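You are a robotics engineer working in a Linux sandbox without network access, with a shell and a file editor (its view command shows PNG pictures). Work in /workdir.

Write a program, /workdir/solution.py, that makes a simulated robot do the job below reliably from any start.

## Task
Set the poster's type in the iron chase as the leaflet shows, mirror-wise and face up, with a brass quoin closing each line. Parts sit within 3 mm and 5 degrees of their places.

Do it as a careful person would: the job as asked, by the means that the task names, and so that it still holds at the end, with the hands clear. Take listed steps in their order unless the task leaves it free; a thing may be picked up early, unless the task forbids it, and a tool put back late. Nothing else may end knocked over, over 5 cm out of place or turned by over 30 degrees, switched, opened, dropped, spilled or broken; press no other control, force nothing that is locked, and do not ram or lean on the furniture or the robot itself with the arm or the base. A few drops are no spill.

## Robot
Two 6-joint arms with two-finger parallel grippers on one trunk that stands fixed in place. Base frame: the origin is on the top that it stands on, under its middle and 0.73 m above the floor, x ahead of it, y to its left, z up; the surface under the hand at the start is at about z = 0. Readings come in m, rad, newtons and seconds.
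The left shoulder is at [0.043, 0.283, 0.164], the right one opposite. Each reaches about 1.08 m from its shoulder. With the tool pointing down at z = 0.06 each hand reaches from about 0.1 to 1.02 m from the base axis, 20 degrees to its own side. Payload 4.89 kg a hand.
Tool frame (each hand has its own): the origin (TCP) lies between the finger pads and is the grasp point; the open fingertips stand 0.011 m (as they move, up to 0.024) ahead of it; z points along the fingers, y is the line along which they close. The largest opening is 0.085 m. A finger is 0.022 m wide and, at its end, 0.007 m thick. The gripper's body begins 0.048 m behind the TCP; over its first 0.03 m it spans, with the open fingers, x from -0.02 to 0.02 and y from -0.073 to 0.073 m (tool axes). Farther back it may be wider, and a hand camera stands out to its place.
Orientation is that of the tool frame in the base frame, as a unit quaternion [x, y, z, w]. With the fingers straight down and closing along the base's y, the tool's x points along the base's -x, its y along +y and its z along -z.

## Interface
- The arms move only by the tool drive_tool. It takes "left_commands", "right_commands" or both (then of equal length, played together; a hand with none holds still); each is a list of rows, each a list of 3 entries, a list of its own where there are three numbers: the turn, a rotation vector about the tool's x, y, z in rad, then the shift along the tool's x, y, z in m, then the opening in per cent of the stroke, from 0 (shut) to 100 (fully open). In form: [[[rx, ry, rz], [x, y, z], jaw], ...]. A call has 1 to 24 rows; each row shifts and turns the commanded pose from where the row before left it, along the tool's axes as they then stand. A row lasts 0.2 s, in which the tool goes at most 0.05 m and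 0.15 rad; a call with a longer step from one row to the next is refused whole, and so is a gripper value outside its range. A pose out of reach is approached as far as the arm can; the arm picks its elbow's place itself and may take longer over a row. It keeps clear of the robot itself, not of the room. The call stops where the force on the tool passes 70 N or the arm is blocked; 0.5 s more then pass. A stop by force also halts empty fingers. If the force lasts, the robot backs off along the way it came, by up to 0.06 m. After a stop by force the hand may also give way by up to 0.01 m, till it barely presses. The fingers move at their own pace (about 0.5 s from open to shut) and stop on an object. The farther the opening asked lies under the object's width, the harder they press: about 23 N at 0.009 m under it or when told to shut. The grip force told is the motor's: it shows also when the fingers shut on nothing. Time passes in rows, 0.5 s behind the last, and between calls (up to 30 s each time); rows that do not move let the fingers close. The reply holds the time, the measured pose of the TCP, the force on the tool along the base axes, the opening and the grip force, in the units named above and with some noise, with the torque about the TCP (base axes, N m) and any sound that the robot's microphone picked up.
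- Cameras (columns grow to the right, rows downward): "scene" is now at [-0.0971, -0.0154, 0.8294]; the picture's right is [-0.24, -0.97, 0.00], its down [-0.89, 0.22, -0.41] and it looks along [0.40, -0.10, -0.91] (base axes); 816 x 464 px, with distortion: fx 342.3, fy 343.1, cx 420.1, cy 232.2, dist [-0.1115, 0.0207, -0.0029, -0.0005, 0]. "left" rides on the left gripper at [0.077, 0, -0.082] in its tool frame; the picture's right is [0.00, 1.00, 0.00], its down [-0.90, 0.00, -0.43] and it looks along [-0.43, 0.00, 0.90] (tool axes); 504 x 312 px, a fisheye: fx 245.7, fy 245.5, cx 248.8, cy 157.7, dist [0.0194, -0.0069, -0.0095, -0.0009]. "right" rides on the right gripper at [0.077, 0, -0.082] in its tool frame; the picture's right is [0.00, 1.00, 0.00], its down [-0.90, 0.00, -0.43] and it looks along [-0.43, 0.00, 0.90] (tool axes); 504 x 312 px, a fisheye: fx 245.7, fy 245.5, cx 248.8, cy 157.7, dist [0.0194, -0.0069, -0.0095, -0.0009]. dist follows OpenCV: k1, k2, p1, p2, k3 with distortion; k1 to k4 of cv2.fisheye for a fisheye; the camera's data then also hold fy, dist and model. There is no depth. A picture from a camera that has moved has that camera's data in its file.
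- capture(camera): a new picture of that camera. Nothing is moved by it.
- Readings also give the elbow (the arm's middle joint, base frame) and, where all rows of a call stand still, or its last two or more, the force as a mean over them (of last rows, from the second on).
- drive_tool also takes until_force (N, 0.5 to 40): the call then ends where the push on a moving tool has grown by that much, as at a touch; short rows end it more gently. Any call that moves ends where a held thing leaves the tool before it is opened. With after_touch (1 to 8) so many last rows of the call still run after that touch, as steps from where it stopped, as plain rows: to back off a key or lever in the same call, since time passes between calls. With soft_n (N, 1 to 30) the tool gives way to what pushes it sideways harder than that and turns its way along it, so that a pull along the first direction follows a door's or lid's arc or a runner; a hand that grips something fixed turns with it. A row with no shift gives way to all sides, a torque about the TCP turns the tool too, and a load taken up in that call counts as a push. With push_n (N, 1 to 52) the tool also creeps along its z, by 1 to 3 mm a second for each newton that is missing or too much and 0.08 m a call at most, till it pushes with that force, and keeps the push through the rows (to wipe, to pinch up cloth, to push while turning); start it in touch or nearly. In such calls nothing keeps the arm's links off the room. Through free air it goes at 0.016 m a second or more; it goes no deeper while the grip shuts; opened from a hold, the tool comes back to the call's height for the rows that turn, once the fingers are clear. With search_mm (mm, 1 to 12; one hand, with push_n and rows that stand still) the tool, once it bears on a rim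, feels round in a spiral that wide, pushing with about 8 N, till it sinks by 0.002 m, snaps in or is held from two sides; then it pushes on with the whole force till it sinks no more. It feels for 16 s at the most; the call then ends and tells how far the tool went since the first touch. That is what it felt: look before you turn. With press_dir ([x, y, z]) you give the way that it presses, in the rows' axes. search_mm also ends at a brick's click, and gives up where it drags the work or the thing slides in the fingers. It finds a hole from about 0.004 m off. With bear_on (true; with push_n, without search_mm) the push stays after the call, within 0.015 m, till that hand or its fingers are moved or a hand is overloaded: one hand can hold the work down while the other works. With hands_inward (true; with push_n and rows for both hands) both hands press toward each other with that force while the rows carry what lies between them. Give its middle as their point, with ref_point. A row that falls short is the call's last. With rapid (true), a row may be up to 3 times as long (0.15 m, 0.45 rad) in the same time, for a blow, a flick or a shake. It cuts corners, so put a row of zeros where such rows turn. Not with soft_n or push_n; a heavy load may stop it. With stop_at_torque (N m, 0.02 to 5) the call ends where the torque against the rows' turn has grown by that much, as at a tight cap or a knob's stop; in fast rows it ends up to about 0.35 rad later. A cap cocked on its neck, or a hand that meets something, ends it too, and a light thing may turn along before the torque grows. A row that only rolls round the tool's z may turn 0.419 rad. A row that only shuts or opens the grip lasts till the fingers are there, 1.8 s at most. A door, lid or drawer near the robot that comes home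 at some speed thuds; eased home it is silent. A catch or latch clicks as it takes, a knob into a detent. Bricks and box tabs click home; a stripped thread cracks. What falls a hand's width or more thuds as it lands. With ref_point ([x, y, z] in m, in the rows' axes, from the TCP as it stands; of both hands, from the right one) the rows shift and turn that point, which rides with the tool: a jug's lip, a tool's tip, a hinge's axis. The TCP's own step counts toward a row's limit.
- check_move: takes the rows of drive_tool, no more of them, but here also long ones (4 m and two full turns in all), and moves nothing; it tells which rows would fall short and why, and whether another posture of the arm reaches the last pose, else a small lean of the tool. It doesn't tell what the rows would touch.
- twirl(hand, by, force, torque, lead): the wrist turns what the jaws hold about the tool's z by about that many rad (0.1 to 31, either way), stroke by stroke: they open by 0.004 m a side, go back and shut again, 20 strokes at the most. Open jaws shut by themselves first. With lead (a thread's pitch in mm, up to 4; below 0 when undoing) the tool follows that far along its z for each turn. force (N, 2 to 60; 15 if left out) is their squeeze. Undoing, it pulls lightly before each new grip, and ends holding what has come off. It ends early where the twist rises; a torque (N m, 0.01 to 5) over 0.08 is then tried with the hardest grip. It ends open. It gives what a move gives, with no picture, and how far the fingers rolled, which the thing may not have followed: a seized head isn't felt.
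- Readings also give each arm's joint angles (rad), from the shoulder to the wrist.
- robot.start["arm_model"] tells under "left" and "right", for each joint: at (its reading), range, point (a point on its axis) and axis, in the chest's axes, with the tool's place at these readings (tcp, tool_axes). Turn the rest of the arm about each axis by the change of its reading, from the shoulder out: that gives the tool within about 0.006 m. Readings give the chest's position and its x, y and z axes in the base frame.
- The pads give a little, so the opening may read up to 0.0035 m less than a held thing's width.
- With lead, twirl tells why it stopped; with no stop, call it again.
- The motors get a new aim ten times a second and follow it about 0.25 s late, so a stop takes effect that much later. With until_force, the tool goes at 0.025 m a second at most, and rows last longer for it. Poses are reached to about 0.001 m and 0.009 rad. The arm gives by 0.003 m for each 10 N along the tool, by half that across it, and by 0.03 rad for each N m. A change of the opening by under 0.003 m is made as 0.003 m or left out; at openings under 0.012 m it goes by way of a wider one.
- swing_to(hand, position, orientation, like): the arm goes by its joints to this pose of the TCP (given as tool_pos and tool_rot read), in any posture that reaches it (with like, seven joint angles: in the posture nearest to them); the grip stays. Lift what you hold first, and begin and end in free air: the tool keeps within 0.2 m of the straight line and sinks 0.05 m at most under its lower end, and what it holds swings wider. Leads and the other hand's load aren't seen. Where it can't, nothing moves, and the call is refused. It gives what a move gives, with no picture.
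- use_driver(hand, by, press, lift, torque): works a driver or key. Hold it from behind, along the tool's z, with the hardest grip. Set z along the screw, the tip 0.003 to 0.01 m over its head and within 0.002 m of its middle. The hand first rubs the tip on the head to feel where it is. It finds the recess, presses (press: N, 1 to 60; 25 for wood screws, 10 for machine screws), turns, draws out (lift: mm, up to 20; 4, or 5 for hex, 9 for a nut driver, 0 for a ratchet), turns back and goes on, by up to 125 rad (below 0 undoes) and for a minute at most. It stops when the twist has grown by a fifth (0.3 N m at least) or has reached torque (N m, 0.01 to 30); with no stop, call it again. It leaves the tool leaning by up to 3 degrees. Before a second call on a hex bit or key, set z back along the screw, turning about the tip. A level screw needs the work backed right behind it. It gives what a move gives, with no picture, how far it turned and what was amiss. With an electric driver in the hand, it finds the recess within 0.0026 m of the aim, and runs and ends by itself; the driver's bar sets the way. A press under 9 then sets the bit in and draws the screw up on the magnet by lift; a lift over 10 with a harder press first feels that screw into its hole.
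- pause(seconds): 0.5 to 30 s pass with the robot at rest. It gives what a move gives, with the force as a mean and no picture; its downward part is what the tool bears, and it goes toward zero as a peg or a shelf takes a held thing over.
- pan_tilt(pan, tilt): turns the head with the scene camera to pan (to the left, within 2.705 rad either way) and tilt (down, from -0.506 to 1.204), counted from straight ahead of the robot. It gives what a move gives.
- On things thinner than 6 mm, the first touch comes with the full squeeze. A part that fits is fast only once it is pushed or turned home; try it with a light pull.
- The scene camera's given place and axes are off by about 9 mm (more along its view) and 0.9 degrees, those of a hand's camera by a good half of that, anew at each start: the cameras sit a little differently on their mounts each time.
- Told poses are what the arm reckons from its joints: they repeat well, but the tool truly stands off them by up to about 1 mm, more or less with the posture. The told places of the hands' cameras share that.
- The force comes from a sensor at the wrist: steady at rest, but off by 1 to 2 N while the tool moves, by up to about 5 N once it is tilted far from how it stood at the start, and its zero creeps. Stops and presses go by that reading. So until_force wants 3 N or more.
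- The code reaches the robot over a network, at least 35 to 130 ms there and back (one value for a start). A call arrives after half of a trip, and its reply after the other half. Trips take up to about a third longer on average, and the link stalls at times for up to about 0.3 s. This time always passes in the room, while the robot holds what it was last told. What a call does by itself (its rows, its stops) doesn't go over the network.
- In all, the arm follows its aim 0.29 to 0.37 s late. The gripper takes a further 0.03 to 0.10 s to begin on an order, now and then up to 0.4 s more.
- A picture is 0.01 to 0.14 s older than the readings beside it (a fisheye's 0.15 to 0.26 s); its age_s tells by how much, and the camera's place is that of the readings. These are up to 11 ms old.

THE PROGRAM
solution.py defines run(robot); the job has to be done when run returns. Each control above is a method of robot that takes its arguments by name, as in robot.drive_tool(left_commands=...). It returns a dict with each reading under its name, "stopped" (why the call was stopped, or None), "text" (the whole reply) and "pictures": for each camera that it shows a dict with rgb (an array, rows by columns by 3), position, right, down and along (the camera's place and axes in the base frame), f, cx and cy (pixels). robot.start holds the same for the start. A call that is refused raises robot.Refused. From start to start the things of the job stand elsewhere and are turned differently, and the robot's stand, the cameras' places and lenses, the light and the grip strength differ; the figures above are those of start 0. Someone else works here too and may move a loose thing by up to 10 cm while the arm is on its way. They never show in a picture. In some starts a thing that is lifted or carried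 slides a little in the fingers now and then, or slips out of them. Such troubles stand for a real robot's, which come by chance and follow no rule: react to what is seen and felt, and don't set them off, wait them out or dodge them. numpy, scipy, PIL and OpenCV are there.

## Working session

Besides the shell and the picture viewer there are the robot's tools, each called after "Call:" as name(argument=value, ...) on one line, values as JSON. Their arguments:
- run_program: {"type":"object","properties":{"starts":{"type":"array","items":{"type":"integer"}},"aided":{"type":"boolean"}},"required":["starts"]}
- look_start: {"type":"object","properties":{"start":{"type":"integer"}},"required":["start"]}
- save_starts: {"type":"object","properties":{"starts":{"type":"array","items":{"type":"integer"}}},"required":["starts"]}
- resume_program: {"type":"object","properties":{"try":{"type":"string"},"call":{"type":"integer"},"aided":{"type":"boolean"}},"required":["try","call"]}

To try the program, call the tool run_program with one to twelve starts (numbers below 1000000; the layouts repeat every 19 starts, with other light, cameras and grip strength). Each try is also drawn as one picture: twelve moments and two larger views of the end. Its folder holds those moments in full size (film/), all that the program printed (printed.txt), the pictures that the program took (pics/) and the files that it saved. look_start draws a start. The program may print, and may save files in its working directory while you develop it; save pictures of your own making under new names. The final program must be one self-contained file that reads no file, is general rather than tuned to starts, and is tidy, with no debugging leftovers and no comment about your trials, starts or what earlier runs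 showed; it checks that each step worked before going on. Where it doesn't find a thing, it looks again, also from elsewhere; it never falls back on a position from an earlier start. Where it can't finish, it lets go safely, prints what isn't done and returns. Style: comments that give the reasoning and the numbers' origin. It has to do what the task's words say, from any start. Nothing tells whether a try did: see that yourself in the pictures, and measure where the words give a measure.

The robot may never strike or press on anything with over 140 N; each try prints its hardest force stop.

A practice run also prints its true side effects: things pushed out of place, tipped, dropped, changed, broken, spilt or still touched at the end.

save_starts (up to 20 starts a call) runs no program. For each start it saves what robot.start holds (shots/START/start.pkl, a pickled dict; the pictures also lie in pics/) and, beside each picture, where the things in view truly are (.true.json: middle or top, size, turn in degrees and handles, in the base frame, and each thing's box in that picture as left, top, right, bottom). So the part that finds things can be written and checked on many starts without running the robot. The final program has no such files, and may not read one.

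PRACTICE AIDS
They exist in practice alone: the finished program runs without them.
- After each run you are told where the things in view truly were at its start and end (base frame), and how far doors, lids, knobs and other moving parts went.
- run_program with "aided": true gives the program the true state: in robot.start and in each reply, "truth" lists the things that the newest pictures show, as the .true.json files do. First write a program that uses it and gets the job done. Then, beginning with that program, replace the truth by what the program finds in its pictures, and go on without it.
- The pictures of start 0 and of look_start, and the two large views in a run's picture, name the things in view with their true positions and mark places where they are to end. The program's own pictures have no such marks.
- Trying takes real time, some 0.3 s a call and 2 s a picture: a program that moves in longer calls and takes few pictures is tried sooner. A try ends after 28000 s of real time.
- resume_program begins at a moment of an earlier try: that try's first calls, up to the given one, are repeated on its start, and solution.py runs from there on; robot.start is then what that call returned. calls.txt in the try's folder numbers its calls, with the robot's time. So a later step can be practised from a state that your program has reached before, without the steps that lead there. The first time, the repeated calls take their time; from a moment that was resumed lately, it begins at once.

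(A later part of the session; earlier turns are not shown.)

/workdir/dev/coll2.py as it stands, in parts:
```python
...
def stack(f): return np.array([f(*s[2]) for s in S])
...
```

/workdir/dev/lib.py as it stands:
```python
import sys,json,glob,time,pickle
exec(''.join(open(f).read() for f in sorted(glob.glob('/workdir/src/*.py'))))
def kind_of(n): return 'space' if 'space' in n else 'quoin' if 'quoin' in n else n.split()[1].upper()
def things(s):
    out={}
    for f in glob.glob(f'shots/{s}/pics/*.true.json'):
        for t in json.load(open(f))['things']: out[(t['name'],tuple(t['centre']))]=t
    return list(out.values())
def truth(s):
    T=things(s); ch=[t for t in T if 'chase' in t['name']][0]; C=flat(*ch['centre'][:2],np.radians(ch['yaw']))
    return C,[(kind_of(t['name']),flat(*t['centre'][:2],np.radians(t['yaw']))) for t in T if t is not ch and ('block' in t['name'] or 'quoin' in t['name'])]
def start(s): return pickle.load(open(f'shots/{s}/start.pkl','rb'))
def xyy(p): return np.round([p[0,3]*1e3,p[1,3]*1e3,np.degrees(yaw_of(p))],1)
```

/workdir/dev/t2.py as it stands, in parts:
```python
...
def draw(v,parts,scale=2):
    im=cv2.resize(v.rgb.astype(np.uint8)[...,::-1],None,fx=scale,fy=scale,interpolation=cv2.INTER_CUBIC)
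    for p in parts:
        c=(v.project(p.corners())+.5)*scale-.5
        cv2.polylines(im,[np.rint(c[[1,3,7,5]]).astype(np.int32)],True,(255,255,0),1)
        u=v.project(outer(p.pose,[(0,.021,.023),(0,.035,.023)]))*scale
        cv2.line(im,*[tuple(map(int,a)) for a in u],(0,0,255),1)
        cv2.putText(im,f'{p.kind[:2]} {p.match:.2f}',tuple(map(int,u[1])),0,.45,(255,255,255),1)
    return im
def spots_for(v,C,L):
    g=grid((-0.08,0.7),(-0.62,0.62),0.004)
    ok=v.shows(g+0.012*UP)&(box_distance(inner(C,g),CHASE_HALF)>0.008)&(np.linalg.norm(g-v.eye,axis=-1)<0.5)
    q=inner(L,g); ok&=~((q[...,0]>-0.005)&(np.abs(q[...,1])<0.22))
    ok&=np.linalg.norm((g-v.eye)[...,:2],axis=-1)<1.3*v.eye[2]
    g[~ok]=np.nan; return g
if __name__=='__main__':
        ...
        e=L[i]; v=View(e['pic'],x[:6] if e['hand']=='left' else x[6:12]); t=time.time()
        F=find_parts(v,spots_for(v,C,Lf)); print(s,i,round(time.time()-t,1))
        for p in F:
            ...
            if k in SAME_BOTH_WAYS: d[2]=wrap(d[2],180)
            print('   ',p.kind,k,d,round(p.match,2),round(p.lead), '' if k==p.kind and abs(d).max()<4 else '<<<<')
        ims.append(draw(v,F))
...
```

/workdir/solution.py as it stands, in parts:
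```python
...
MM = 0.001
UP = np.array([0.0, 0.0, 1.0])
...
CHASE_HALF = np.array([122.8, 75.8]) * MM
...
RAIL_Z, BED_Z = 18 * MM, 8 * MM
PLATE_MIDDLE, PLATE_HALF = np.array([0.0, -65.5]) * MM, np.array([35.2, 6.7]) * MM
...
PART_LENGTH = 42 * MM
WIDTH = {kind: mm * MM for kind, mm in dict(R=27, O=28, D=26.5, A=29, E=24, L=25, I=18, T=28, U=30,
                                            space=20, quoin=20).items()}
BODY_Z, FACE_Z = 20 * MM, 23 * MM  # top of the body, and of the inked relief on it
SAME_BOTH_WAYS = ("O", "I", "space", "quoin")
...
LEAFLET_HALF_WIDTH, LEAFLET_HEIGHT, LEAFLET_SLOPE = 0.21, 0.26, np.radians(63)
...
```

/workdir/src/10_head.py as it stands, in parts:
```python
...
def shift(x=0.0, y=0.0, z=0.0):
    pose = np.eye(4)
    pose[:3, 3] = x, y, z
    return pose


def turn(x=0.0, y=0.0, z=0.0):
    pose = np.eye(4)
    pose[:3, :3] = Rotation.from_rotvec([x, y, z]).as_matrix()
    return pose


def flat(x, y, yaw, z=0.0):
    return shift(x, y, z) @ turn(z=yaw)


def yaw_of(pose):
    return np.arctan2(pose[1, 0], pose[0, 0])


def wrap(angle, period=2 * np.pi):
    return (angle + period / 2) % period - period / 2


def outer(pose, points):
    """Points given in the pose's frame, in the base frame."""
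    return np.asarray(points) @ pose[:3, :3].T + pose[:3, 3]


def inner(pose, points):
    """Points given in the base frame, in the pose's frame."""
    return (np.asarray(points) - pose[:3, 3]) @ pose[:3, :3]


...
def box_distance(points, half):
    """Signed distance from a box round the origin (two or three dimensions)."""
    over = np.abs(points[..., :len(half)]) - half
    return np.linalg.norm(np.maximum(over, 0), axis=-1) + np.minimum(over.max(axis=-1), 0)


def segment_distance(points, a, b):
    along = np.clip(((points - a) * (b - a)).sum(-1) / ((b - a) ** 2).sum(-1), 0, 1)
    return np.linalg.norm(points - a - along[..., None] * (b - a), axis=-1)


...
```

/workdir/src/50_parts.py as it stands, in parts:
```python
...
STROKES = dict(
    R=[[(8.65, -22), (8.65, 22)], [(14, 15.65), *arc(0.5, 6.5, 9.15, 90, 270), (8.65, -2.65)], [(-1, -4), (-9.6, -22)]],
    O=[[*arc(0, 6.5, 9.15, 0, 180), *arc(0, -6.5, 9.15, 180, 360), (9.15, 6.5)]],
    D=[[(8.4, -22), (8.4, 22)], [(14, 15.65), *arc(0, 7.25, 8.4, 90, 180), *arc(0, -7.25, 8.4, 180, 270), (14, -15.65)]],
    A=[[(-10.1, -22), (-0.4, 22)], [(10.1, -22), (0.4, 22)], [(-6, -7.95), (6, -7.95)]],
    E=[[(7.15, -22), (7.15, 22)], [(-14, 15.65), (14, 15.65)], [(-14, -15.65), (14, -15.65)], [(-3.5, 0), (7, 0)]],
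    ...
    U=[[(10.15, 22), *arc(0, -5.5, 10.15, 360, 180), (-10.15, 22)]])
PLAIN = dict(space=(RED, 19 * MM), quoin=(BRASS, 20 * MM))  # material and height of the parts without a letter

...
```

View /workdir/v/d.png

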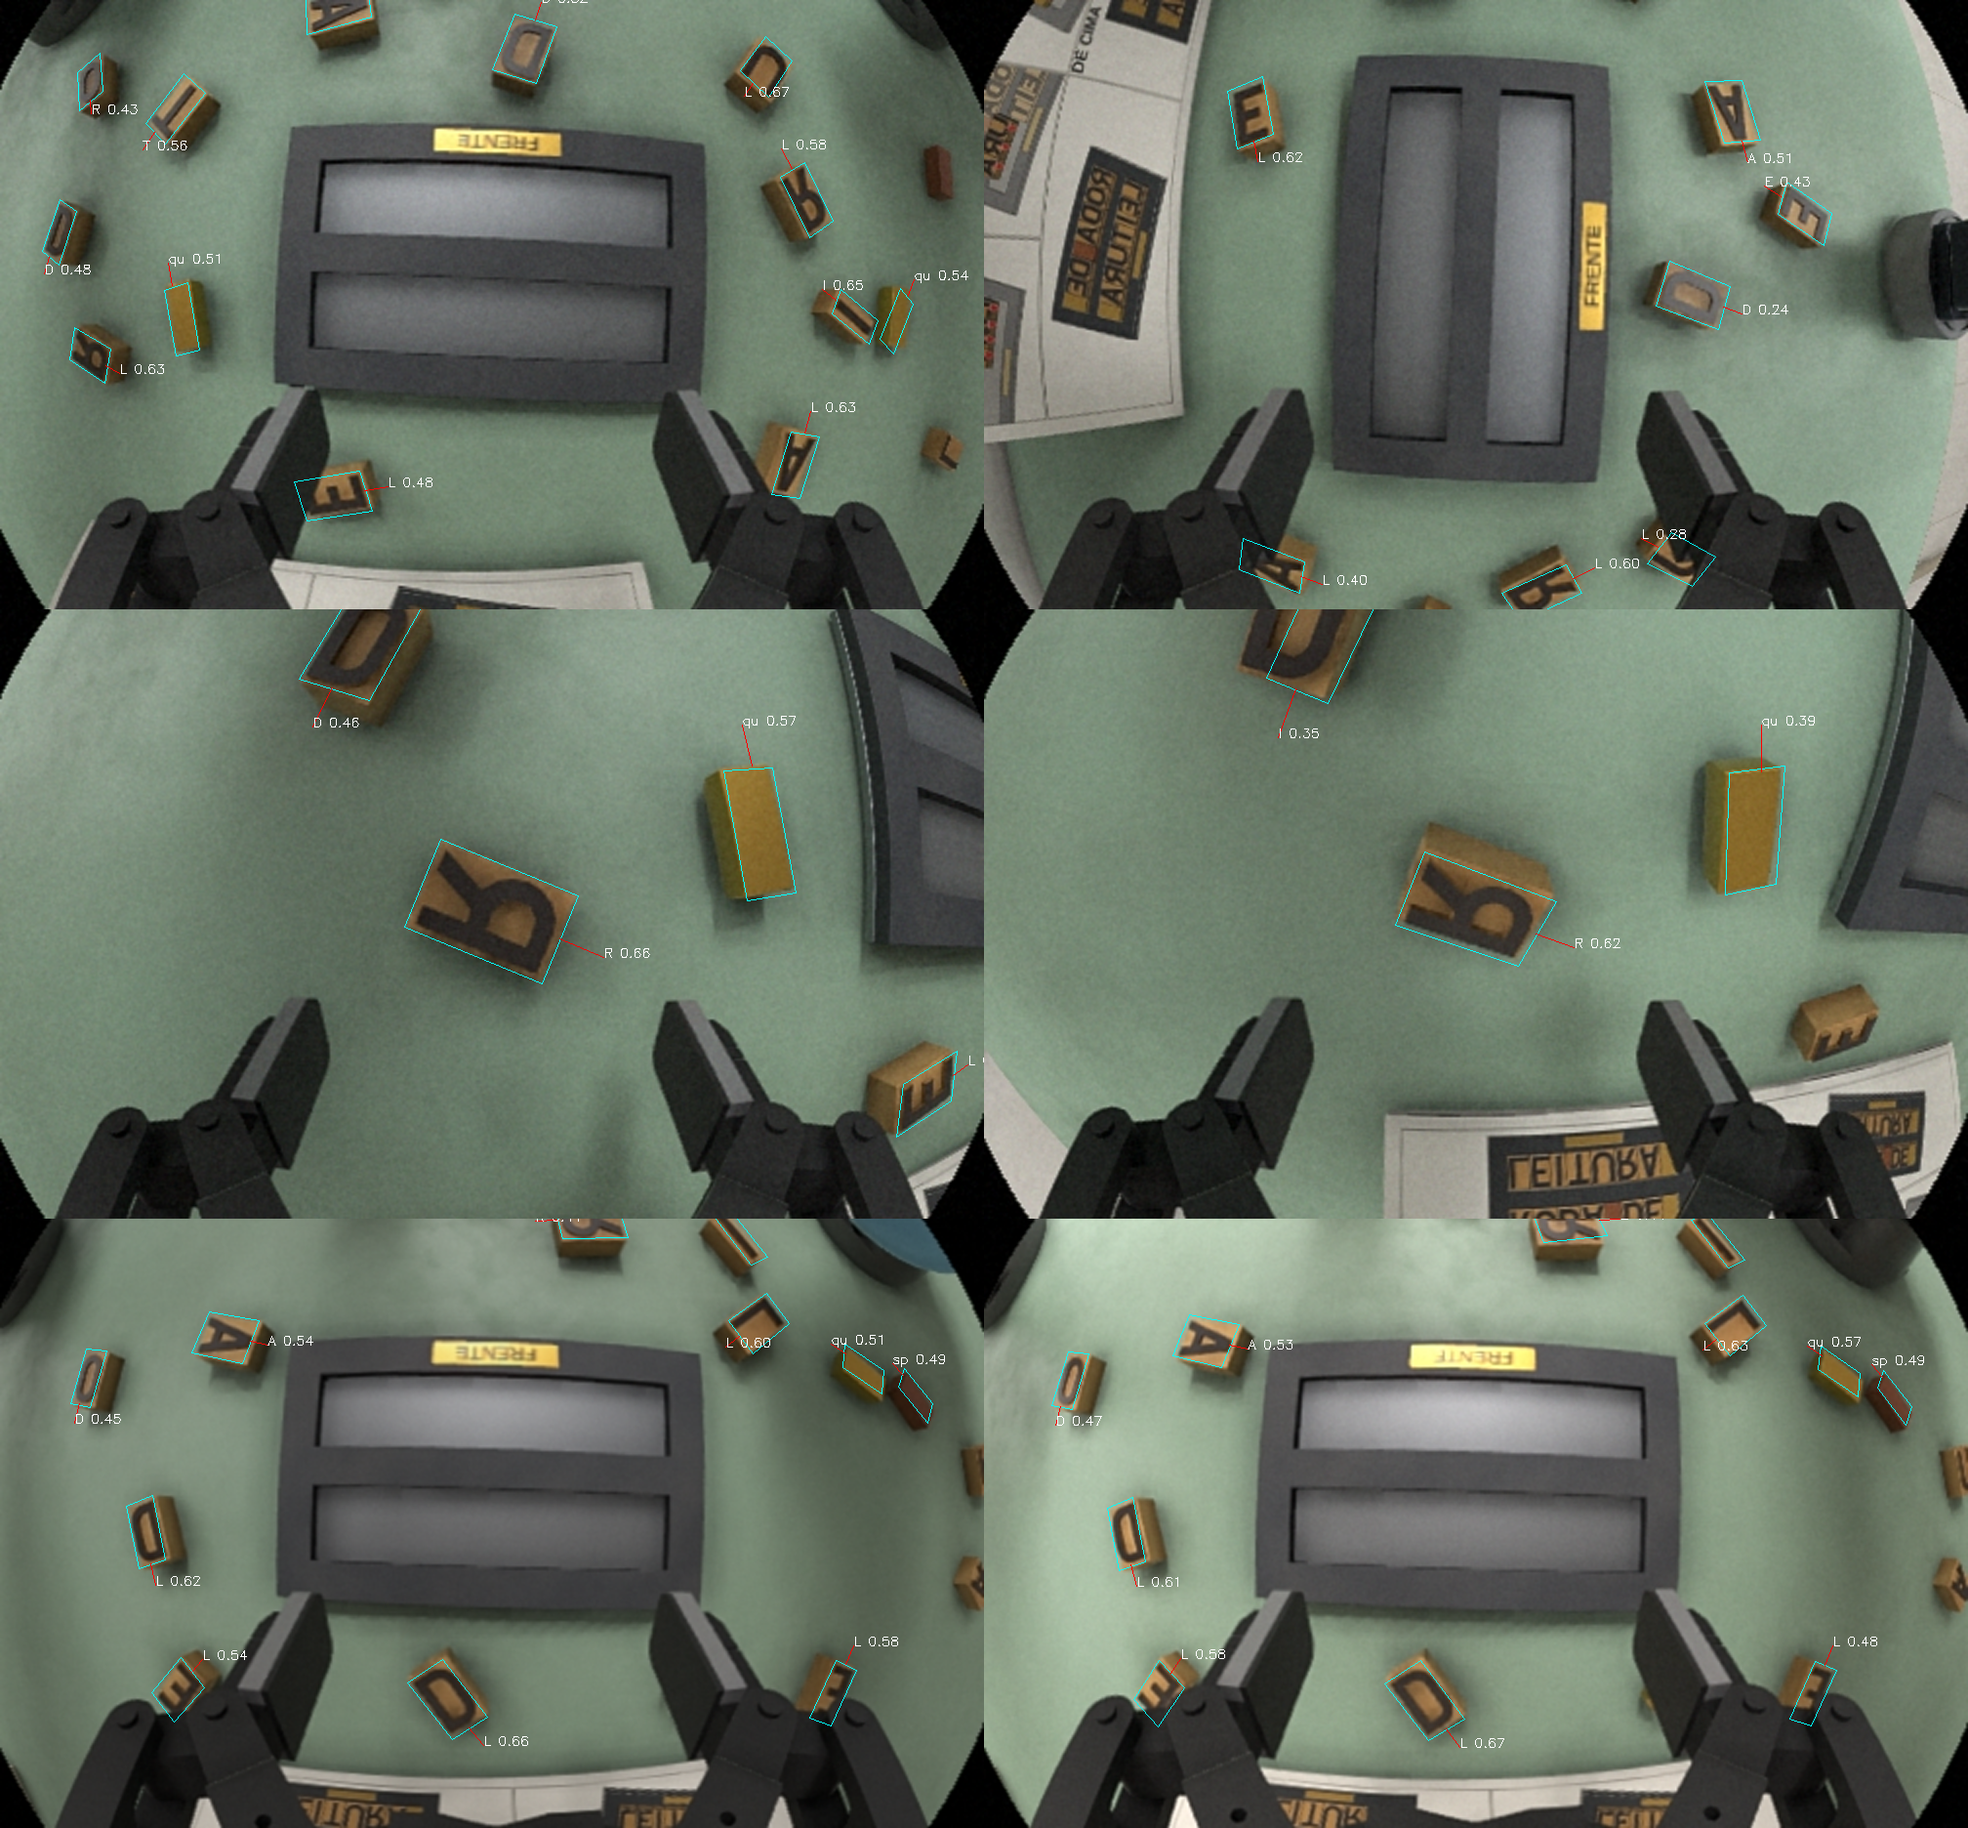

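```bash
cd /workdir; cat > src/40_view.py <<'E'


# ---------------------------------------------------------------------------------------------------------------
# Seeing: pictures, and the big things
# ---------------------------------------------------------------------------------------------------------------

class View:
    """A picture with its camera. The mount (shift, rotation vector; camera axes) corrects the camera's told place."""

    def __init__(self, picture, mount=np.zeros(6)):
        self.lens = picture
        self.told = shift(*picture["position"])
        self.told[:3, :3] = Rotation.from_matrix(np.array([picture[k] for k in ("right", "down", "along")]).T).as_matrix()
        self.set_mount(mount)

        # Each camera has its own colour cast, so the channels are scaled till the table has equal ones. Whatever
        # the cast, the table is the greenest thing that is not dark.
        rgb = picture["rgb"].astype(np.float32)
        coarse = cv2.blur(rgb, (9, 9))[::4, ::4].reshape(-1, 3)
        coarse = coarse[coarse[:, 1] > 50]
        ratios = coarse / coarse[:, 1:2]
        other = np.maximum(ratios[:, 0], ratios[:, 2])
        table = np.median(ratios[other <= np.percentile(other, 15)], axis=0)
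        table = np.median(ratios[np.linalg.norm(ratios - table, axis=1) < 0.07], axis=0)
        self.red, self.green, self.blue = cv2.split(rgb / table)
        # Warmth is nil on the table and on all that is grey, white or inked, in shade and in glints alike.
        self.warmth = self.red - self.blue
        # Grey things have 15 % more red and blue than green on this scale: +1 is grey, -1 the table.
        excess = cv2.GaussianBlur(np.minimum(self.red, self.blue) / (self.green + 1), (0, 0), 0.8) - 1
        self.greyness = np.clip(excess / 0.06 - 0.8, -1, 1)

    def set_mount(self, mount):
        self.camera = self.told @ shift(*mount[:3]) @ turn(*mount[3:])
        self.eye = self.camera[:3, 3]

    def project(self, points):
        x, y, z = np.moveaxis(inner(self.camera, points), -1, 0)
        k = self.lens["dist"]
        if self.lens["model"] == "fisheye":
            radius = np.hypot(x, y) + 1e-12
            angle = np.minimum(np.arctan2(radius, z), 1.5)
            scale = angle * np.polyval([*k[::-1], 1], angle ** 2) / radius
            x, y = x * scale, y * scale
        else:
            x, y = x / np.maximum(z, 1e-3), y / np.maximum(z, 1e-3)
            r2 = x * x + y * y
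            scale = np.polyval([k[4], k[1], k[0], 1], r2)
            x, y = (x * scale + 2 * k[2] * x * y + k[3] * (r2 + 2 * x * x),
                    y * scale + k[2] * (r2 + 2 * y * y) + 2 * k[3] * x * y)
        return np.stack([self.lens["f"] * x + self.lens["cx"], self.lens["fy"] * y + self.lens["cy"]], axis=-1)

    def shows(self, points):
        """Whether points lie in the picture; a fisheye's corners are black from 1 rad off its axis."""
        pixels, local = self.project(points), inner(self.camera, points)
        return (((pixels > 3) & (pixels < np.array(self.green.shape[::-1]) - 4)).all(axis=-1)
                & (np.arctan2(np.hypot(local[..., 0], local[..., 1]), local[..., 2]) < 1.0))

    def sample(self, layer, points):
        return read_at(layer, self.project(points))


def read_at(layer, pixels):
    return map_coordinates(layer, [pixels[..., 1], pixels[..., 0]], order=1)


def grid(x_range, y_range, step, z=0.0):
    """The middles of about step-sized cells that fill a rectangle, as (row, column, xyz)."""
    axes = [np.linspace(low, high, 2 * max(1, round((high - low) / step)) + 1)[1::2] for low, high in (x_range, y_range)]
    x, y = np.meshgrid(*axes, indexing="ij")
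    return np.stack([x, y, z + 0 * x], axis=-1)


def best_flat_pose(view, patches, places, yaws):
    """Lays a pattern of patches (points, weight: + grey, - table) where the picture agrees with it best, or None."""
    points = np.vstack([p.reshape(-1, 3) for p, _ in patches])
    weights = np.concatenate([np.full(p.size // 3, weight / p.size) for p, weight in patches])
    weights /= np.abs(weights).sum()
    places = places.reshape(-1, 1, 3)
    scores = np.array([view.sample(view.greyness, places + outer(turn(z=yaw), points)) @ weights for yaw in yaws])
    i, j = np.unravel_index(scores.argmax(), scores.shape)
    start = np.r_[places[j, 0, :2], yaws[i]]
    fit = minimize(lambda p: -view.sample(view.greyness, outer(flat(*p), points)) @ weights, start, method="Nelder-Mead",
                   options=dict(initial_simplex=start + np.vstack([np.zeros(3), np.diag([0.01, 0.01, 0.08])]), xatol=3e-4))
    best_flat_pose.last = -fit.fun
    return flat(*fit.x) if -fit.fun > 0.55 else None  # a clear view gives about 0.8


def find_leaflet(view):
    """The leaflet's white foot with the table before it and beside it, or None."""
    half, lean = LEAFLET_HALF_WIDTH, turn(y=-LEAFLET_SLOPE)
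    patches = [(outer(lean, grid((0, 0.02), (-half, half), 0.007)[:, ::3]), 3), (grid((-0.02, 0), (-half, half), 0.007)[:, ::3], -3)]
    for side, way in product((-1, 1), (-1, 1)):
        patches.append((outer(lean, grid((0, 0.06), sorted([side * half, side * (half - way * 0.02)]), 0.007)[::2]), way))
    return best_flat_pose(view, patches, grid((0.35, 0.75), (-0.35, 0.35), 0.012), np.radians(np.arange(-18, 19, 3)))


def find_chase(view, places):
    """The grey chase with the table all round it, or None."""
    points = grid((-0.14, 0.14), (-0.092, 0.092), 0.008, RAIL_Z).reshape(-1, 3)
    distance = box_distance(points, CHASE_HALF)
    patches = [(points[(distance < 0) & (distance > -0.016)][::2], 1), (points[distance > 0][::2], -1)]
    pose = best_flat_pose(view, patches, places, np.radians(np.arange(0, 180, 7.5)))
    if pose is None:
        return None
    # The outline is the same both ways round; the yellow plate tells which side is the front.
    plate = grid(*np.c_[PLATE_MIDDLE - PLATE_HALF, PLATE_MIDDLE + PLATE_HALF], 0.005, RAIL_Z)
    ways = [pose, pose @ turn(z=np.pi)]
    yellow = [view.sample(view.warmth, outer(way, plate)).mean() for way in ways]
    find_chase.last = yellow
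    return ways[int(np.argmax(yellow))] if abs(yellow[0] - yellow[1]) > 15 else None
E
python3 - <<'E'
s=open('src/50_parts.py').read()
a=s.index('PLAIN = dict(')
s=s[:a]+'''PLAIN_HEIGHT = dict(space=19 * MM, quoin=20 * MM)  # the parts without a letter
INK_STEP = 0.25 * MM
BLUR_PX = 1.1  # how far the cameras smear colour


@cache
def ink_map(kind):
    """1 where the face is inked, on a 64 mm square round the part's middle."""
    points = grid((-0.032, 0.032), (-0.032, 0.032), INK_STEP)[..., :2]
    ink = np.zeros(points.shape[:2], bool)
    for line in STROKES.get(kind, ()):
        line = np.array(line) * MM
        ink |= segment_distance(points[:, :, None], line[:-1], line[1:]).min(axis=-1) < 2.85 * MM
    ink &= box_distance(points, (WIDTH[kind] / 2 - 2 * MM, PART_LENGTH / 2 - 2.5 * MM)) < 0
    return cv2.GaussianBlur(ink.astype(np.float32), (0, 0), 1.5)


def half_size(kind):
    return np.array([WIDTH[kind], PART_LENGTH, PLAIN_HEIGHT.get(kind, FACE_Z)]) / 2


@dataclass(eq=False)
class Part:
    kind: str
    pose: np.ndarray
    match: float = 0.0  # how well the picture that showed it agreed with this, up to 1

    def middle(self):
        return outer(self.pose, half_size(self.kind)[2] * UP)

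    def corners(self):
        return outer(self.pose, np.array(list(product((-1, 1), (-1, 1), (0, 2)))) * half_size(self.kind))

    def distance(self, points):
        half = half_size(self.kind)
        return box_distance(inner(self.pose, points) - half[2] * UP, half)


class Patch:
    """A small square of a view round a point, seen straight on, in which parts are drawn and compared."""

    def __init__(self, view, middle, step, half=0.036):
        sight = middle - view.eye
        distance = np.linalg.norm(sight)
        self.frame = shift(*middle)
        self.frame[:3, :3] = Rotation.align_vectors([sight], [UP])[0].as_matrix()
        self.view, self.step = view, step
        self.points = outer(self.frame, grid((-half, half), (-half, half), step))
        self.rays = np.float32(self.points - view.eye)
        pixel = distance / view.lens["f"]
        self.blur = np.hypot(BLUR_PX * pixel / step, 0.6)
        warmth = cv2.GaussianBlur(view.warmth, (0, 0), 0.6 * step / pixel)
        self.warmth = view.sample(warmth, self.points)

    def draw(self, part):
        """How much of each cell the part's x side, y side, upper side and ink fill, blurred as the camera does."""
        x, y, _ = half_size(part.kind)
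        eye = np.float32(inner(part.pose, self.view.eye))
        rays = np.moveaxis(self.rays @ np.float32(part.pose[:3, :3]), -1, 0) + np.float32(1e-9)
        bounds = np.float32([(-x, x), (-y, y), (0, PLAIN_HEIGHT.get(part.kind, BODY_Z))])
        low, high = (bounds.T - eye)[:, :, None, None] / rays
        enters = np.minimum(low, high)
        enter, leave = enters.max(axis=0), np.maximum(low, high).min(axis=0)
        body = np.clip(0.5 + (leave - enter) * np.float32(0.4 * np.linalg.norm(eye) / self.step), 0, 1)
        face = (eye[:2, None, None] + rays[:2] * (np.float32(FACE_Z) - eye[2]) / rays[2] + np.float32(0.032)) / INK_STEP - 0.5
        ink = cv2.remap(ink_map(part.kind), face[1], face[0], cv2.INTER_LINEAR) * np.float32(eye[2] > FACE_Z)
        layers = cv2.merge([*((enters == enter) * (body * (1 - ink))), ink])
        return cv2.GaussianBlur(layers, (0, 0), self.blur)

    def explain(self, part):
        """The part's drawing with the best warmth for each of its faces: lighting decides these, not the part."""
        layers = self.draw(part).reshape(-1, 4)
        shades = np.linalg.solve(layers.T @ layers + np.eye(4), layers.T @ self.warmth.ravel())
        shades = np.clip(shades, 0, [np.inf, np.inf, np.inf, 0.3 * abs(shades[2])])
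        return (layers @ shades).reshape(self.warmth.shape), layers.sum(axis=1).reshape(self.warmth.shape)

    def refine(self, part, moves):
        """Moves the part (moves: three numbers -> its pose) till it agrees best; returns what is left unexplained."""
        def misfit(numbers):
            part.pose = moves(*numbers * (MM, MM, 0.04))
            return (self.explain(part)[0] - self.warmth).ravel()

        numbers = np.zeros(3)
        for _ in range(6):
            now = misfit(numbers)
            slopes = np.array([misfit(numbers + nudge) - now for nudge in 0.3 * np.eye(3)]).T / 0.3
            change = np.linalg.lstsq(slopes, -now, rcond=1e-3)[0].clip(-2, 2)
            numbers += change
            if np.abs(change).max() < 0.1:
                break
        left = misfit(numbers)
        drawn, covered = self.explain(part)
        near = covered > 0.03
        part.match = np.corrcoef(drawn[near], self.warmth[near])[0, 1] if drawn.any() else 0.0
        return left @ left


def identify(view, spot):
    """The upright part within 15 mm of a spot (of its underside) that explains the picture best."""
    middle = spot + 0.012 * UP
    coarse, wide = Patch(view, middle, 2 * MM, 0.03), Patch(view, middle, 2 * MM, 0.046)
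    trials = []
    for kind in (*STROKES, "quoin"):
        for yaw in np.radians(np.arange(0, 180 if kind in SAME_BOTH_WAYS else 360, 10)):
            part = Part(kind, shift(*spot) @ turn(z=yaw))
            drawn = coarse.draw(part) @ np.float32([0.6, 0.6, 1, 0.1])
            scores = cv2.matchTemplate(wide.warmth, drawn, cv2.TM_CCORR) / np.linalg.norm(drawn)
            ray = wide.rays[15:, 15:][np.unravel_index(scores.argmax(), scores.shape)] / 2 \\
                + wide.rays[14:, 14:][np.unravel_index(scores.argmax(), scores.shape)] / 2
            part.pose[:2, 3] = (view.eye + ray * (middle - view.eye)[2] / ray[2])[:2]
            trials.append((scores.max(), part))
    rivals = []
    for _, part in sorted(trials, key=lambda trial: -trial[0]):
        if len(rivals) < 6 and all(part.kind != r.kind or abs(wrap(yaw_of(part.pose) - yaw_of(r.pose))) > 0.5 for r in rivals):
            rivals.append(part)
    fine = Patch(view, rivals[0].middle(), 1 * MM)
    misfits = [fine.refine(part, lambda x, y, yaw, pose=part.pose: pose @ flat(x, y, yaw)) for part in rivals]
    best = rivals[int(np.argmin(misfits))]
    best.lead = sorted(misfits)[1] / min(misfits)
    if best.kind == "quoin":
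        # Brass lacks blue, the blank's red-brown lacks green as well.
        top = outer(best.pose, grid((-0.007, 0.007), (-0.016, 0.016), 2 * MM, BODY_Z))
        red, green, blue = (view.sample(layer, top).mean() for layer in (view.red, view.green, view.blue))
        best.hue = (red - green) / (red - blue)
        best.kind = "space" if red - green > 0.7 * (red - blue) else "quoin"
    return best


def find_parts(view, spots, wanted):
    """The parts that stand at the wanted ones of the spots (a 4 mm grid on the table), most striking first."""
    warmth, untried, parts = view.warmth.copy(), wanted.copy(), []
    pixels = view.project(spots + 0.012 * UP)
    for _ in range(40):
        warm = np.clip(read_at(view.warmth / (view.green + 10), pixels) - 0.2, 0, 0.4)
        promise = cv2.GaussianBlur(warm, (0, 0), 2.5) * untried
        if promise.max() < 0.06:
            break
        spot = spots[np.unravel_index(promise.argmax(), promise.shape)]
        untried &= np.linalg.norm(spots - spot, axis=-1) > 0.015
        part = identify(view, spot)
        parts.append(part)
        # What this part explains is taken out of the picture, so that a neighbour is not fitted to it as well.
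        cv2.fillConvexPoly(view.warmth, cv2.convexHull(np.rint(view.project(part.corners())).astype(np.int32)), 0)
    view.warmth = warmth
    return parts
'''
open('src/50_parts.py','w').write(s)
s=open('dev/t2.py').read()
s=s.replace("g[~ok]=np.nan; return g","return g,ok").replace("spots_for(v,C,Lf)","*spots_for(v,C,Lf)").replace("v.rgb.astype(np.uint8)","v.lens['rgb']").replace("round(p.lead)","round(p.lead,2),round(getattr(p,'hue',0),2)")
open('dev/t2.py','w').write(s)
E
cat > dev/t1.py <<'E'
exec(open('dev/lib.py').read())
for s in range(19):
    t=time.time(); v=View(start(s)['pictures']['scene']); C,P=truth(s)
    l=find_leaflet(v); a=best_flat_pose.last; c=find_chase(v,grid((0.12,0.48),(-0.3,0.3),0.012))
    print(s,xyy(l),round(a,2),xyy(np.linalg.inv(C)@c),round(best_flat_pose.last,2),np.round(find_chase.last),round(time.time()-t,1))
E
python3 dev/t1.py; python3 dev/t2.py
```

```text
0 [507.6 -30.3  -2.4] 0.76 [  9.3 -22.6   0. ] 0.73 [-3. 28.] 0.8
1 [4.95e+02 9.91e+01 4.00e-01] 0.75 [ -3.3 -11.3   0. ] 0.77 [-3. 45.] 0.7
2 [540.8 -14.1   2.3] 0.73 [7.7 6.6 1.1] 0.82 [43. -3.] 0.7
3 [558.3  -9.1   1.5] 0.7 [-3.  15.8 -1.5] 0.81 [-4. 76.] 0.7
4 [510.5 -90.2  -1.7] 0.81 [  6.2 -16.9  -0.8] 0.82 [-4. 44.] 0.7
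5 [504.7 -20.2  -1.4] 0.71 [ 0.2 -0.2  1.5] 0.84 [-3. 57.] 0.8
6 [525.8 -91.2  -2. ] 0.8 [  1.4 -20.4  -0.4] 0.81 [-4. 47.] 0.7
7 [545.1  47.6   3.1] 0.79 [8.9 6.6 0.5] 0.78 [-2. 57.] 0.7
8 [ 5.686e+02 -1.440e+02  1.000e-01] 0.8 [9.5 4.4 0.5] 0.76 [-3. 38.] 0.8
9 [ 5.543e+02 -1.077e+02  1.000e-01] 0.82 [-3.1 -6.4 -1.5] 0.78 [-3. 39.] 0.8
10 [540.3  16.7   1. ] 0.84 [ -0.4 -18.7  -1.6] 0.79 [-3. 38.] 0.8
11 [509.7 -52.7  -1.6] 0.69 [ 3.6 -2.5  0.7] 0.8 [-3. 48.] 0.8
12 [559.2   1.8  -4.3] 0.75 [ 4.5 -1.1  0.3] 0.82 [52. -3.] 0.8
13 [565.5 -43.8  -0.7] 0.76 [ 5.6 -6.3 -1. ] 0.75 [-4. 53.] 0.8
14 [501.1  61.   -4.2] 0.81 [-11.5   3.2  -0.5] 0.7 [61. -4.] 0.8
15 [555.1 -87.8   1.5] 0.8 [13.4  3.4  1. ] 0.82 [64. -4.] 0.7
16 [583.1  25.   -2.9] 0.75 [11.4 11.7  0.7] 0.82 [61. -3.] 0.9
17 [535.7   6.8  -1.3] 0.77 [ -1.5 -16.9  -0.6] 0.73 [-3. 53.] 0.8
18 [556.5 117.2   2.7] 0.71 [ -7.1 -11.8   1.5] 0.79 [-3. 47.] 0.8
9 0 4.5
    quoin quoin [ 0.6 -0.5 -3.9] 0.94 1.02 0.48 
    quoin R [-58.5  70.9 123.2] 0.97 1.15 0.49 <<<<
    A A [-1.  -1.   0.3] 0.9 2.23 0 
    T T [-1.6 -1.1  0.7] 0.97 5.28 0 
    U U [-0.4 -0.   0.3] 0.98 6.05 0 
    R R [-0.2  1.2 -0. ] 0.98 3.71 0 
    D D [-1.9 -0.3 -1.6] 0.97 1.25 0 
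    D O [ 0.7 -0.9 -1.4] 0.97 1.06 0 <<<<
    R R [-1.   0.4  0.6] 0.98 6.52 0 
    I I [-1.3  0.8  0.3] 0.99 8.1 0 
    E E [1.3 1.9 5.2] 0.84 1.03 0 <<<<
    I A [6.1 0.9 1.9] 0.79 1.04 0 <<<<
    A D [ 19.5 -31.5  12.7] 0.75 1.01 0 <<<<
    D D [ 0.3 -0.5  1.2] 0.85 1.48 0 
    space space [-0.8 -1.   0.3] 0.98 1.12 0.91 
9 2 2.9
    E E [ 1.1  0.8 -0.4] 0.99 6.37 0 
    R R [-0.7  0.7 -0.2] 0.92 2.81 0 
    A A [0.4 0.7 0.8] 0.97 7.7 0 
    quoin A [  5.  -10.2 -91.6] 0.8 1.01 0.65 <<<<
    E E [-0.8  0.8 -0.4] 0.98 6.19 0 
    space U [ -8.6  -3.  173.2] 0.72 1.06 0.73 <<<<
    A D [   0.2  -40.3 -169.9] 0.54 1.01 0 <<<<
    D D [ 0.1  1.1 -0.7] 0.87 1.26 0 
    D I [  6.6 -31.  -68.6] 0.57 1.02 0 <<<<
    R A [-15.7  27.2   7.9] 0.66 1.24 0 <<<<
9 4 3.7
    quoin quoin [ 0.1  0.  -4.5] 0.92 1.01 0.49 <<<<
    D D [-1.5 -0.1  1.2] 0.97 1.47 0 
    R R [0.4 0.6 0. ] 0.99 3.23 0 
    E E [1.1 0.4 0.5] 0.98 2.23 0 
    T T [-1.1 -0.9  0.3] 0.98 7.13 0 
    quoin R [-59.   70.  122.7] 0.97 1.42 0.49 <<<<
    U U [-0.2  0.  -0.3] 0.99 6.33 0 
    R R [-0.8  0.3  0.2] 0.98 6.33 0 
    O O [ 0.7 -1.3  0.8] 0.96 1.1 0 
    I I [-1.1  0.5  0.8] 0.95 2.62 0 
    quoin A [   6.1  -21.6 -114. ] 0.91 1.45 0.63 <<<<
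    space A [  8.5  -1.4 166.2] 0.61 1.01 0.74 <<<<
    D D [0.1 0.1 0.6] 0.98 3.23 0 
9 7 1.1
    E E [1.4 1.3 0.1] 0.96 2.52 0 
    quoin R [-57.5  68.8 123.1] 0.96 2.77 0.48 <<<<
    D D [-0.7  0.5 -2.1] 0.92 1.61 0 
    R R [0.1 0.  0.2] 0.97 11.92 0 
9 8 0.8
    quoin R [-58.1  68.5 123.3] 0.97 1.93 0.49 <<<<
    R R [ 0.4  0.1 -0.1] 0.97 7.7 0 
    L D [ 1.9 15.9 93.8] 0.56 1.02 0 <<<<
9 28 4.0
    quoin quoin [-0.  -0.8 -2.8] 0.95 1.01 0.49 
    T T [-1.5 -1.2  0.9] 0.97 5.21 0 
    quoin R [-58.4  71.  122.8] 0.97 1.15 0.5 <<<<
    D D [-1.  -0.1  0.5] 0.96 1.26 0 
    R R [-0.3  1.3  0.3] 0.98 4.92 0 
    U U [-0.6  0.3  0. ] 0.98 8.47 0 
    A A [-0.5 -1.8 -0.4] 0.7 1.02 0 
    D O [ 0.5 -0.5 -0.3] 0.96 1.06 0 <<<<
    R R [-0.5  0.6  0.7] 0.98 7.85 0 
    I I [-0.7  0.8  0.1] 0.99 9.9 0 
    I A [6.  1.2 2.1] 0.76 1.05 0 <<<<
    E E [1.3 1.7 5.9] 0.8 1.08 0 <<<<
    U D [ 17.1 -33.   18.2] 0.73 1.03 0 <<<<
    D D [ 0.2 -0.4 -1.6] 0.81 1.35 0 
9 30 2.5
    quoin R [-58.4  69.8 123.2] 0.98 3.08 0.48 <<<<
    T T [-0.7 -1.5  0.3] 0.94 3.54 0 
    quoin U [  12.   14. -165.] 0.76 1.05 0.65 <<<<
    A A [ 0.1  0.5 -0.9] 0.85 2.42 0 
    E E [-0.5  1.5 -0.2] 0.98 5.62 0 
    D D [-0.6 -0.2  0. ] 0.98 1.88 0 
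    L A [  21.6    8.3 -154.9] 0.7 1.0 0 <<<<
    L E [ 6.8 18.3 43.6] 0.67 1.07 0 <<<<
    L D [ -8.6 -61.5 113. ] 0.77 1.0 0 <<<<
9 36 1.3
    E E [-1.1  0.7 -0.4] 0.97 4.6 0 
    R R [-0.7  1.6 -0.3] 0.97 1.47 0 
    A A [ 0.1  1.  -0.4] 0.96 6.76 0 
    L U [ 1.5  1.3 -1.1] 0.72 1.17 0 <<<<
    D D [ 0.2 -0.1  0.5] 0.98 1.35 0 
9 37 0.8
    A A [-0.3  1.1  0.3] 0.96 6.31 0 
    E E [-1.   0.7 -3.2] 0.85 1.46 0 
    D D [-0.4  0.4  0.5] 0.96 2.66 0 
1 0 3.6
    U quoin [-7.2 21.6 20.6] 0.63 1.01 0 <<<<
    E E [-0.   1.2 -2.9] 0.95 1.04 0 
    I I [-0.7 -0.5  1.6] 0.93 2.09 0 
    D D [0.7 0.6 0.5] 0.98 2.27 0 
    L space [-2.   3.   4.2] 0.85 1.13 0 <<<<
    L L [0.3 0.5 0.9] 0.99 2.37 0 
    O O [0.1 0.5 0.7] 0.96 1.2 0 
    E E [-0.5  0.1 -3.4] 0.95 1.97 0 
    D D [-0.2 -0.4  0.8] 0.98 5.04 0 
    A A [ 0.2 -0.3  0.5] 0.99 10.95 0 
    I R [  -5.5    0.6 -179.4] 0.85 1.31 0 <<<<
    E quoin [  3.9 -15.6  75.7] 0.77 1.01 0 <<<<
    quoin R [-85.2  57.6 -10.4] 0.77 1.0 0.47 <<<<
1 3 3.7
    O O [-0.2 -0.1 -0.9] 0.97 1.31 0 
    D D [0.2 0.2 0.4] 0.98 1.99 0 
    R quoin [-10.1  22.8  25.9] 0.67 1.05 0 <<<<
    quoin E [-2.8 10.1 15.6] 0.88 1.2 0.66 <<<<
    D D [ 0.1 -0.4  1.3] 0.98 1.83 0 
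    L L [ 0.1  0.5 -0.2] 0.98 6.27 0 
    I I [-1.3 -2.   1.6] 0.85 1.61 0 
    A A [ 0.4 -0.5  0.5] 0.99 16.44 0 
    L E [-113.   -24.9   48.4] 0.91 1.15 0 <<<<
    L space [-1.2  3.6 -2.6] 0.84 1.05 0 <<<<
    quoin E [-6.4 -0.9 -0.6] 0.82 1.32 0.66 <<<<
    L quoin [  6.5 -22.6 -78.4] 0.69 1.03 0 <<<<
    I R [  -7.1   -1.4 -177.8] 0.61 1.04 0 <<<<
1 23 3.5
    R quoin [-12.6  26.2  28.5] 0.64 1.01 0 <<<<
    I I [-0.1 -0.2  0.2] 0.96 3.03 0 
    E E [ 0.7 -0.4 -9.9] 0.87 1.13 0 <<<<
    O O [1.3 0.4 0.2] 0.96 1.24 0 
    D D [1.  0.5 0. ] 0.98 2.27 0 
    L L [-0.3  0.5  1. ] 0.99 2.37 0 
    L space [-4.2  6.2 13.1] 0.91 1.43 0 <<<<
    E E [-1.1  0.5 -3.4] 0.93 1.27 0 
    D D [ 1.  -0.5  0.4] 0.99 5.31 0 
    A A [ 0.6 -0.1  0.2] 0.99 12.89 0 
    R R [-0.8  0.5  0.8] 0.95 2.83 0 
    E quoin [  5.3 -13.3  81.8] 0.82 1.07 0 <<<<
1 26 3.7
    O O [ 1.4  0.9 -0.6] 0.96 1.3 0 
    D D [1.3 1.1 0.2] 0.98 2.07 0 
    R quoin [-10.9  25.9  27. ] 0.62 1.01 0 <<<<
    D D [ 0.4 -1.3  1. ] 0.98 1.98 0 
    L E [-9.5 10.7 84.5] 0.91 1.32 0 <<<<
    L L [0.2 0.2 0.2] 0.99 9.5 0 
    I I [-0.3 -1.6  2.1] 0.84 1.55 0 
    A A [-0.1 -0.6  0.3] 0.98 13.86 0 
    L E [-112.7  -25.1   48.3] 0.9 1.09 0 <<<<
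    I quoin [-10.3   2.3  32.6] 0.89 1.71 0 <<<<
    L space [-4.   6.1  4.6] 0.87 1.05 0 <<<<
    I R [  -6.7   -0.7 -179.4] 0.66 1.1 0 <<<<
    L E [-6.5  4.3  5.8] 0.66 1.02 0 <<<<
```

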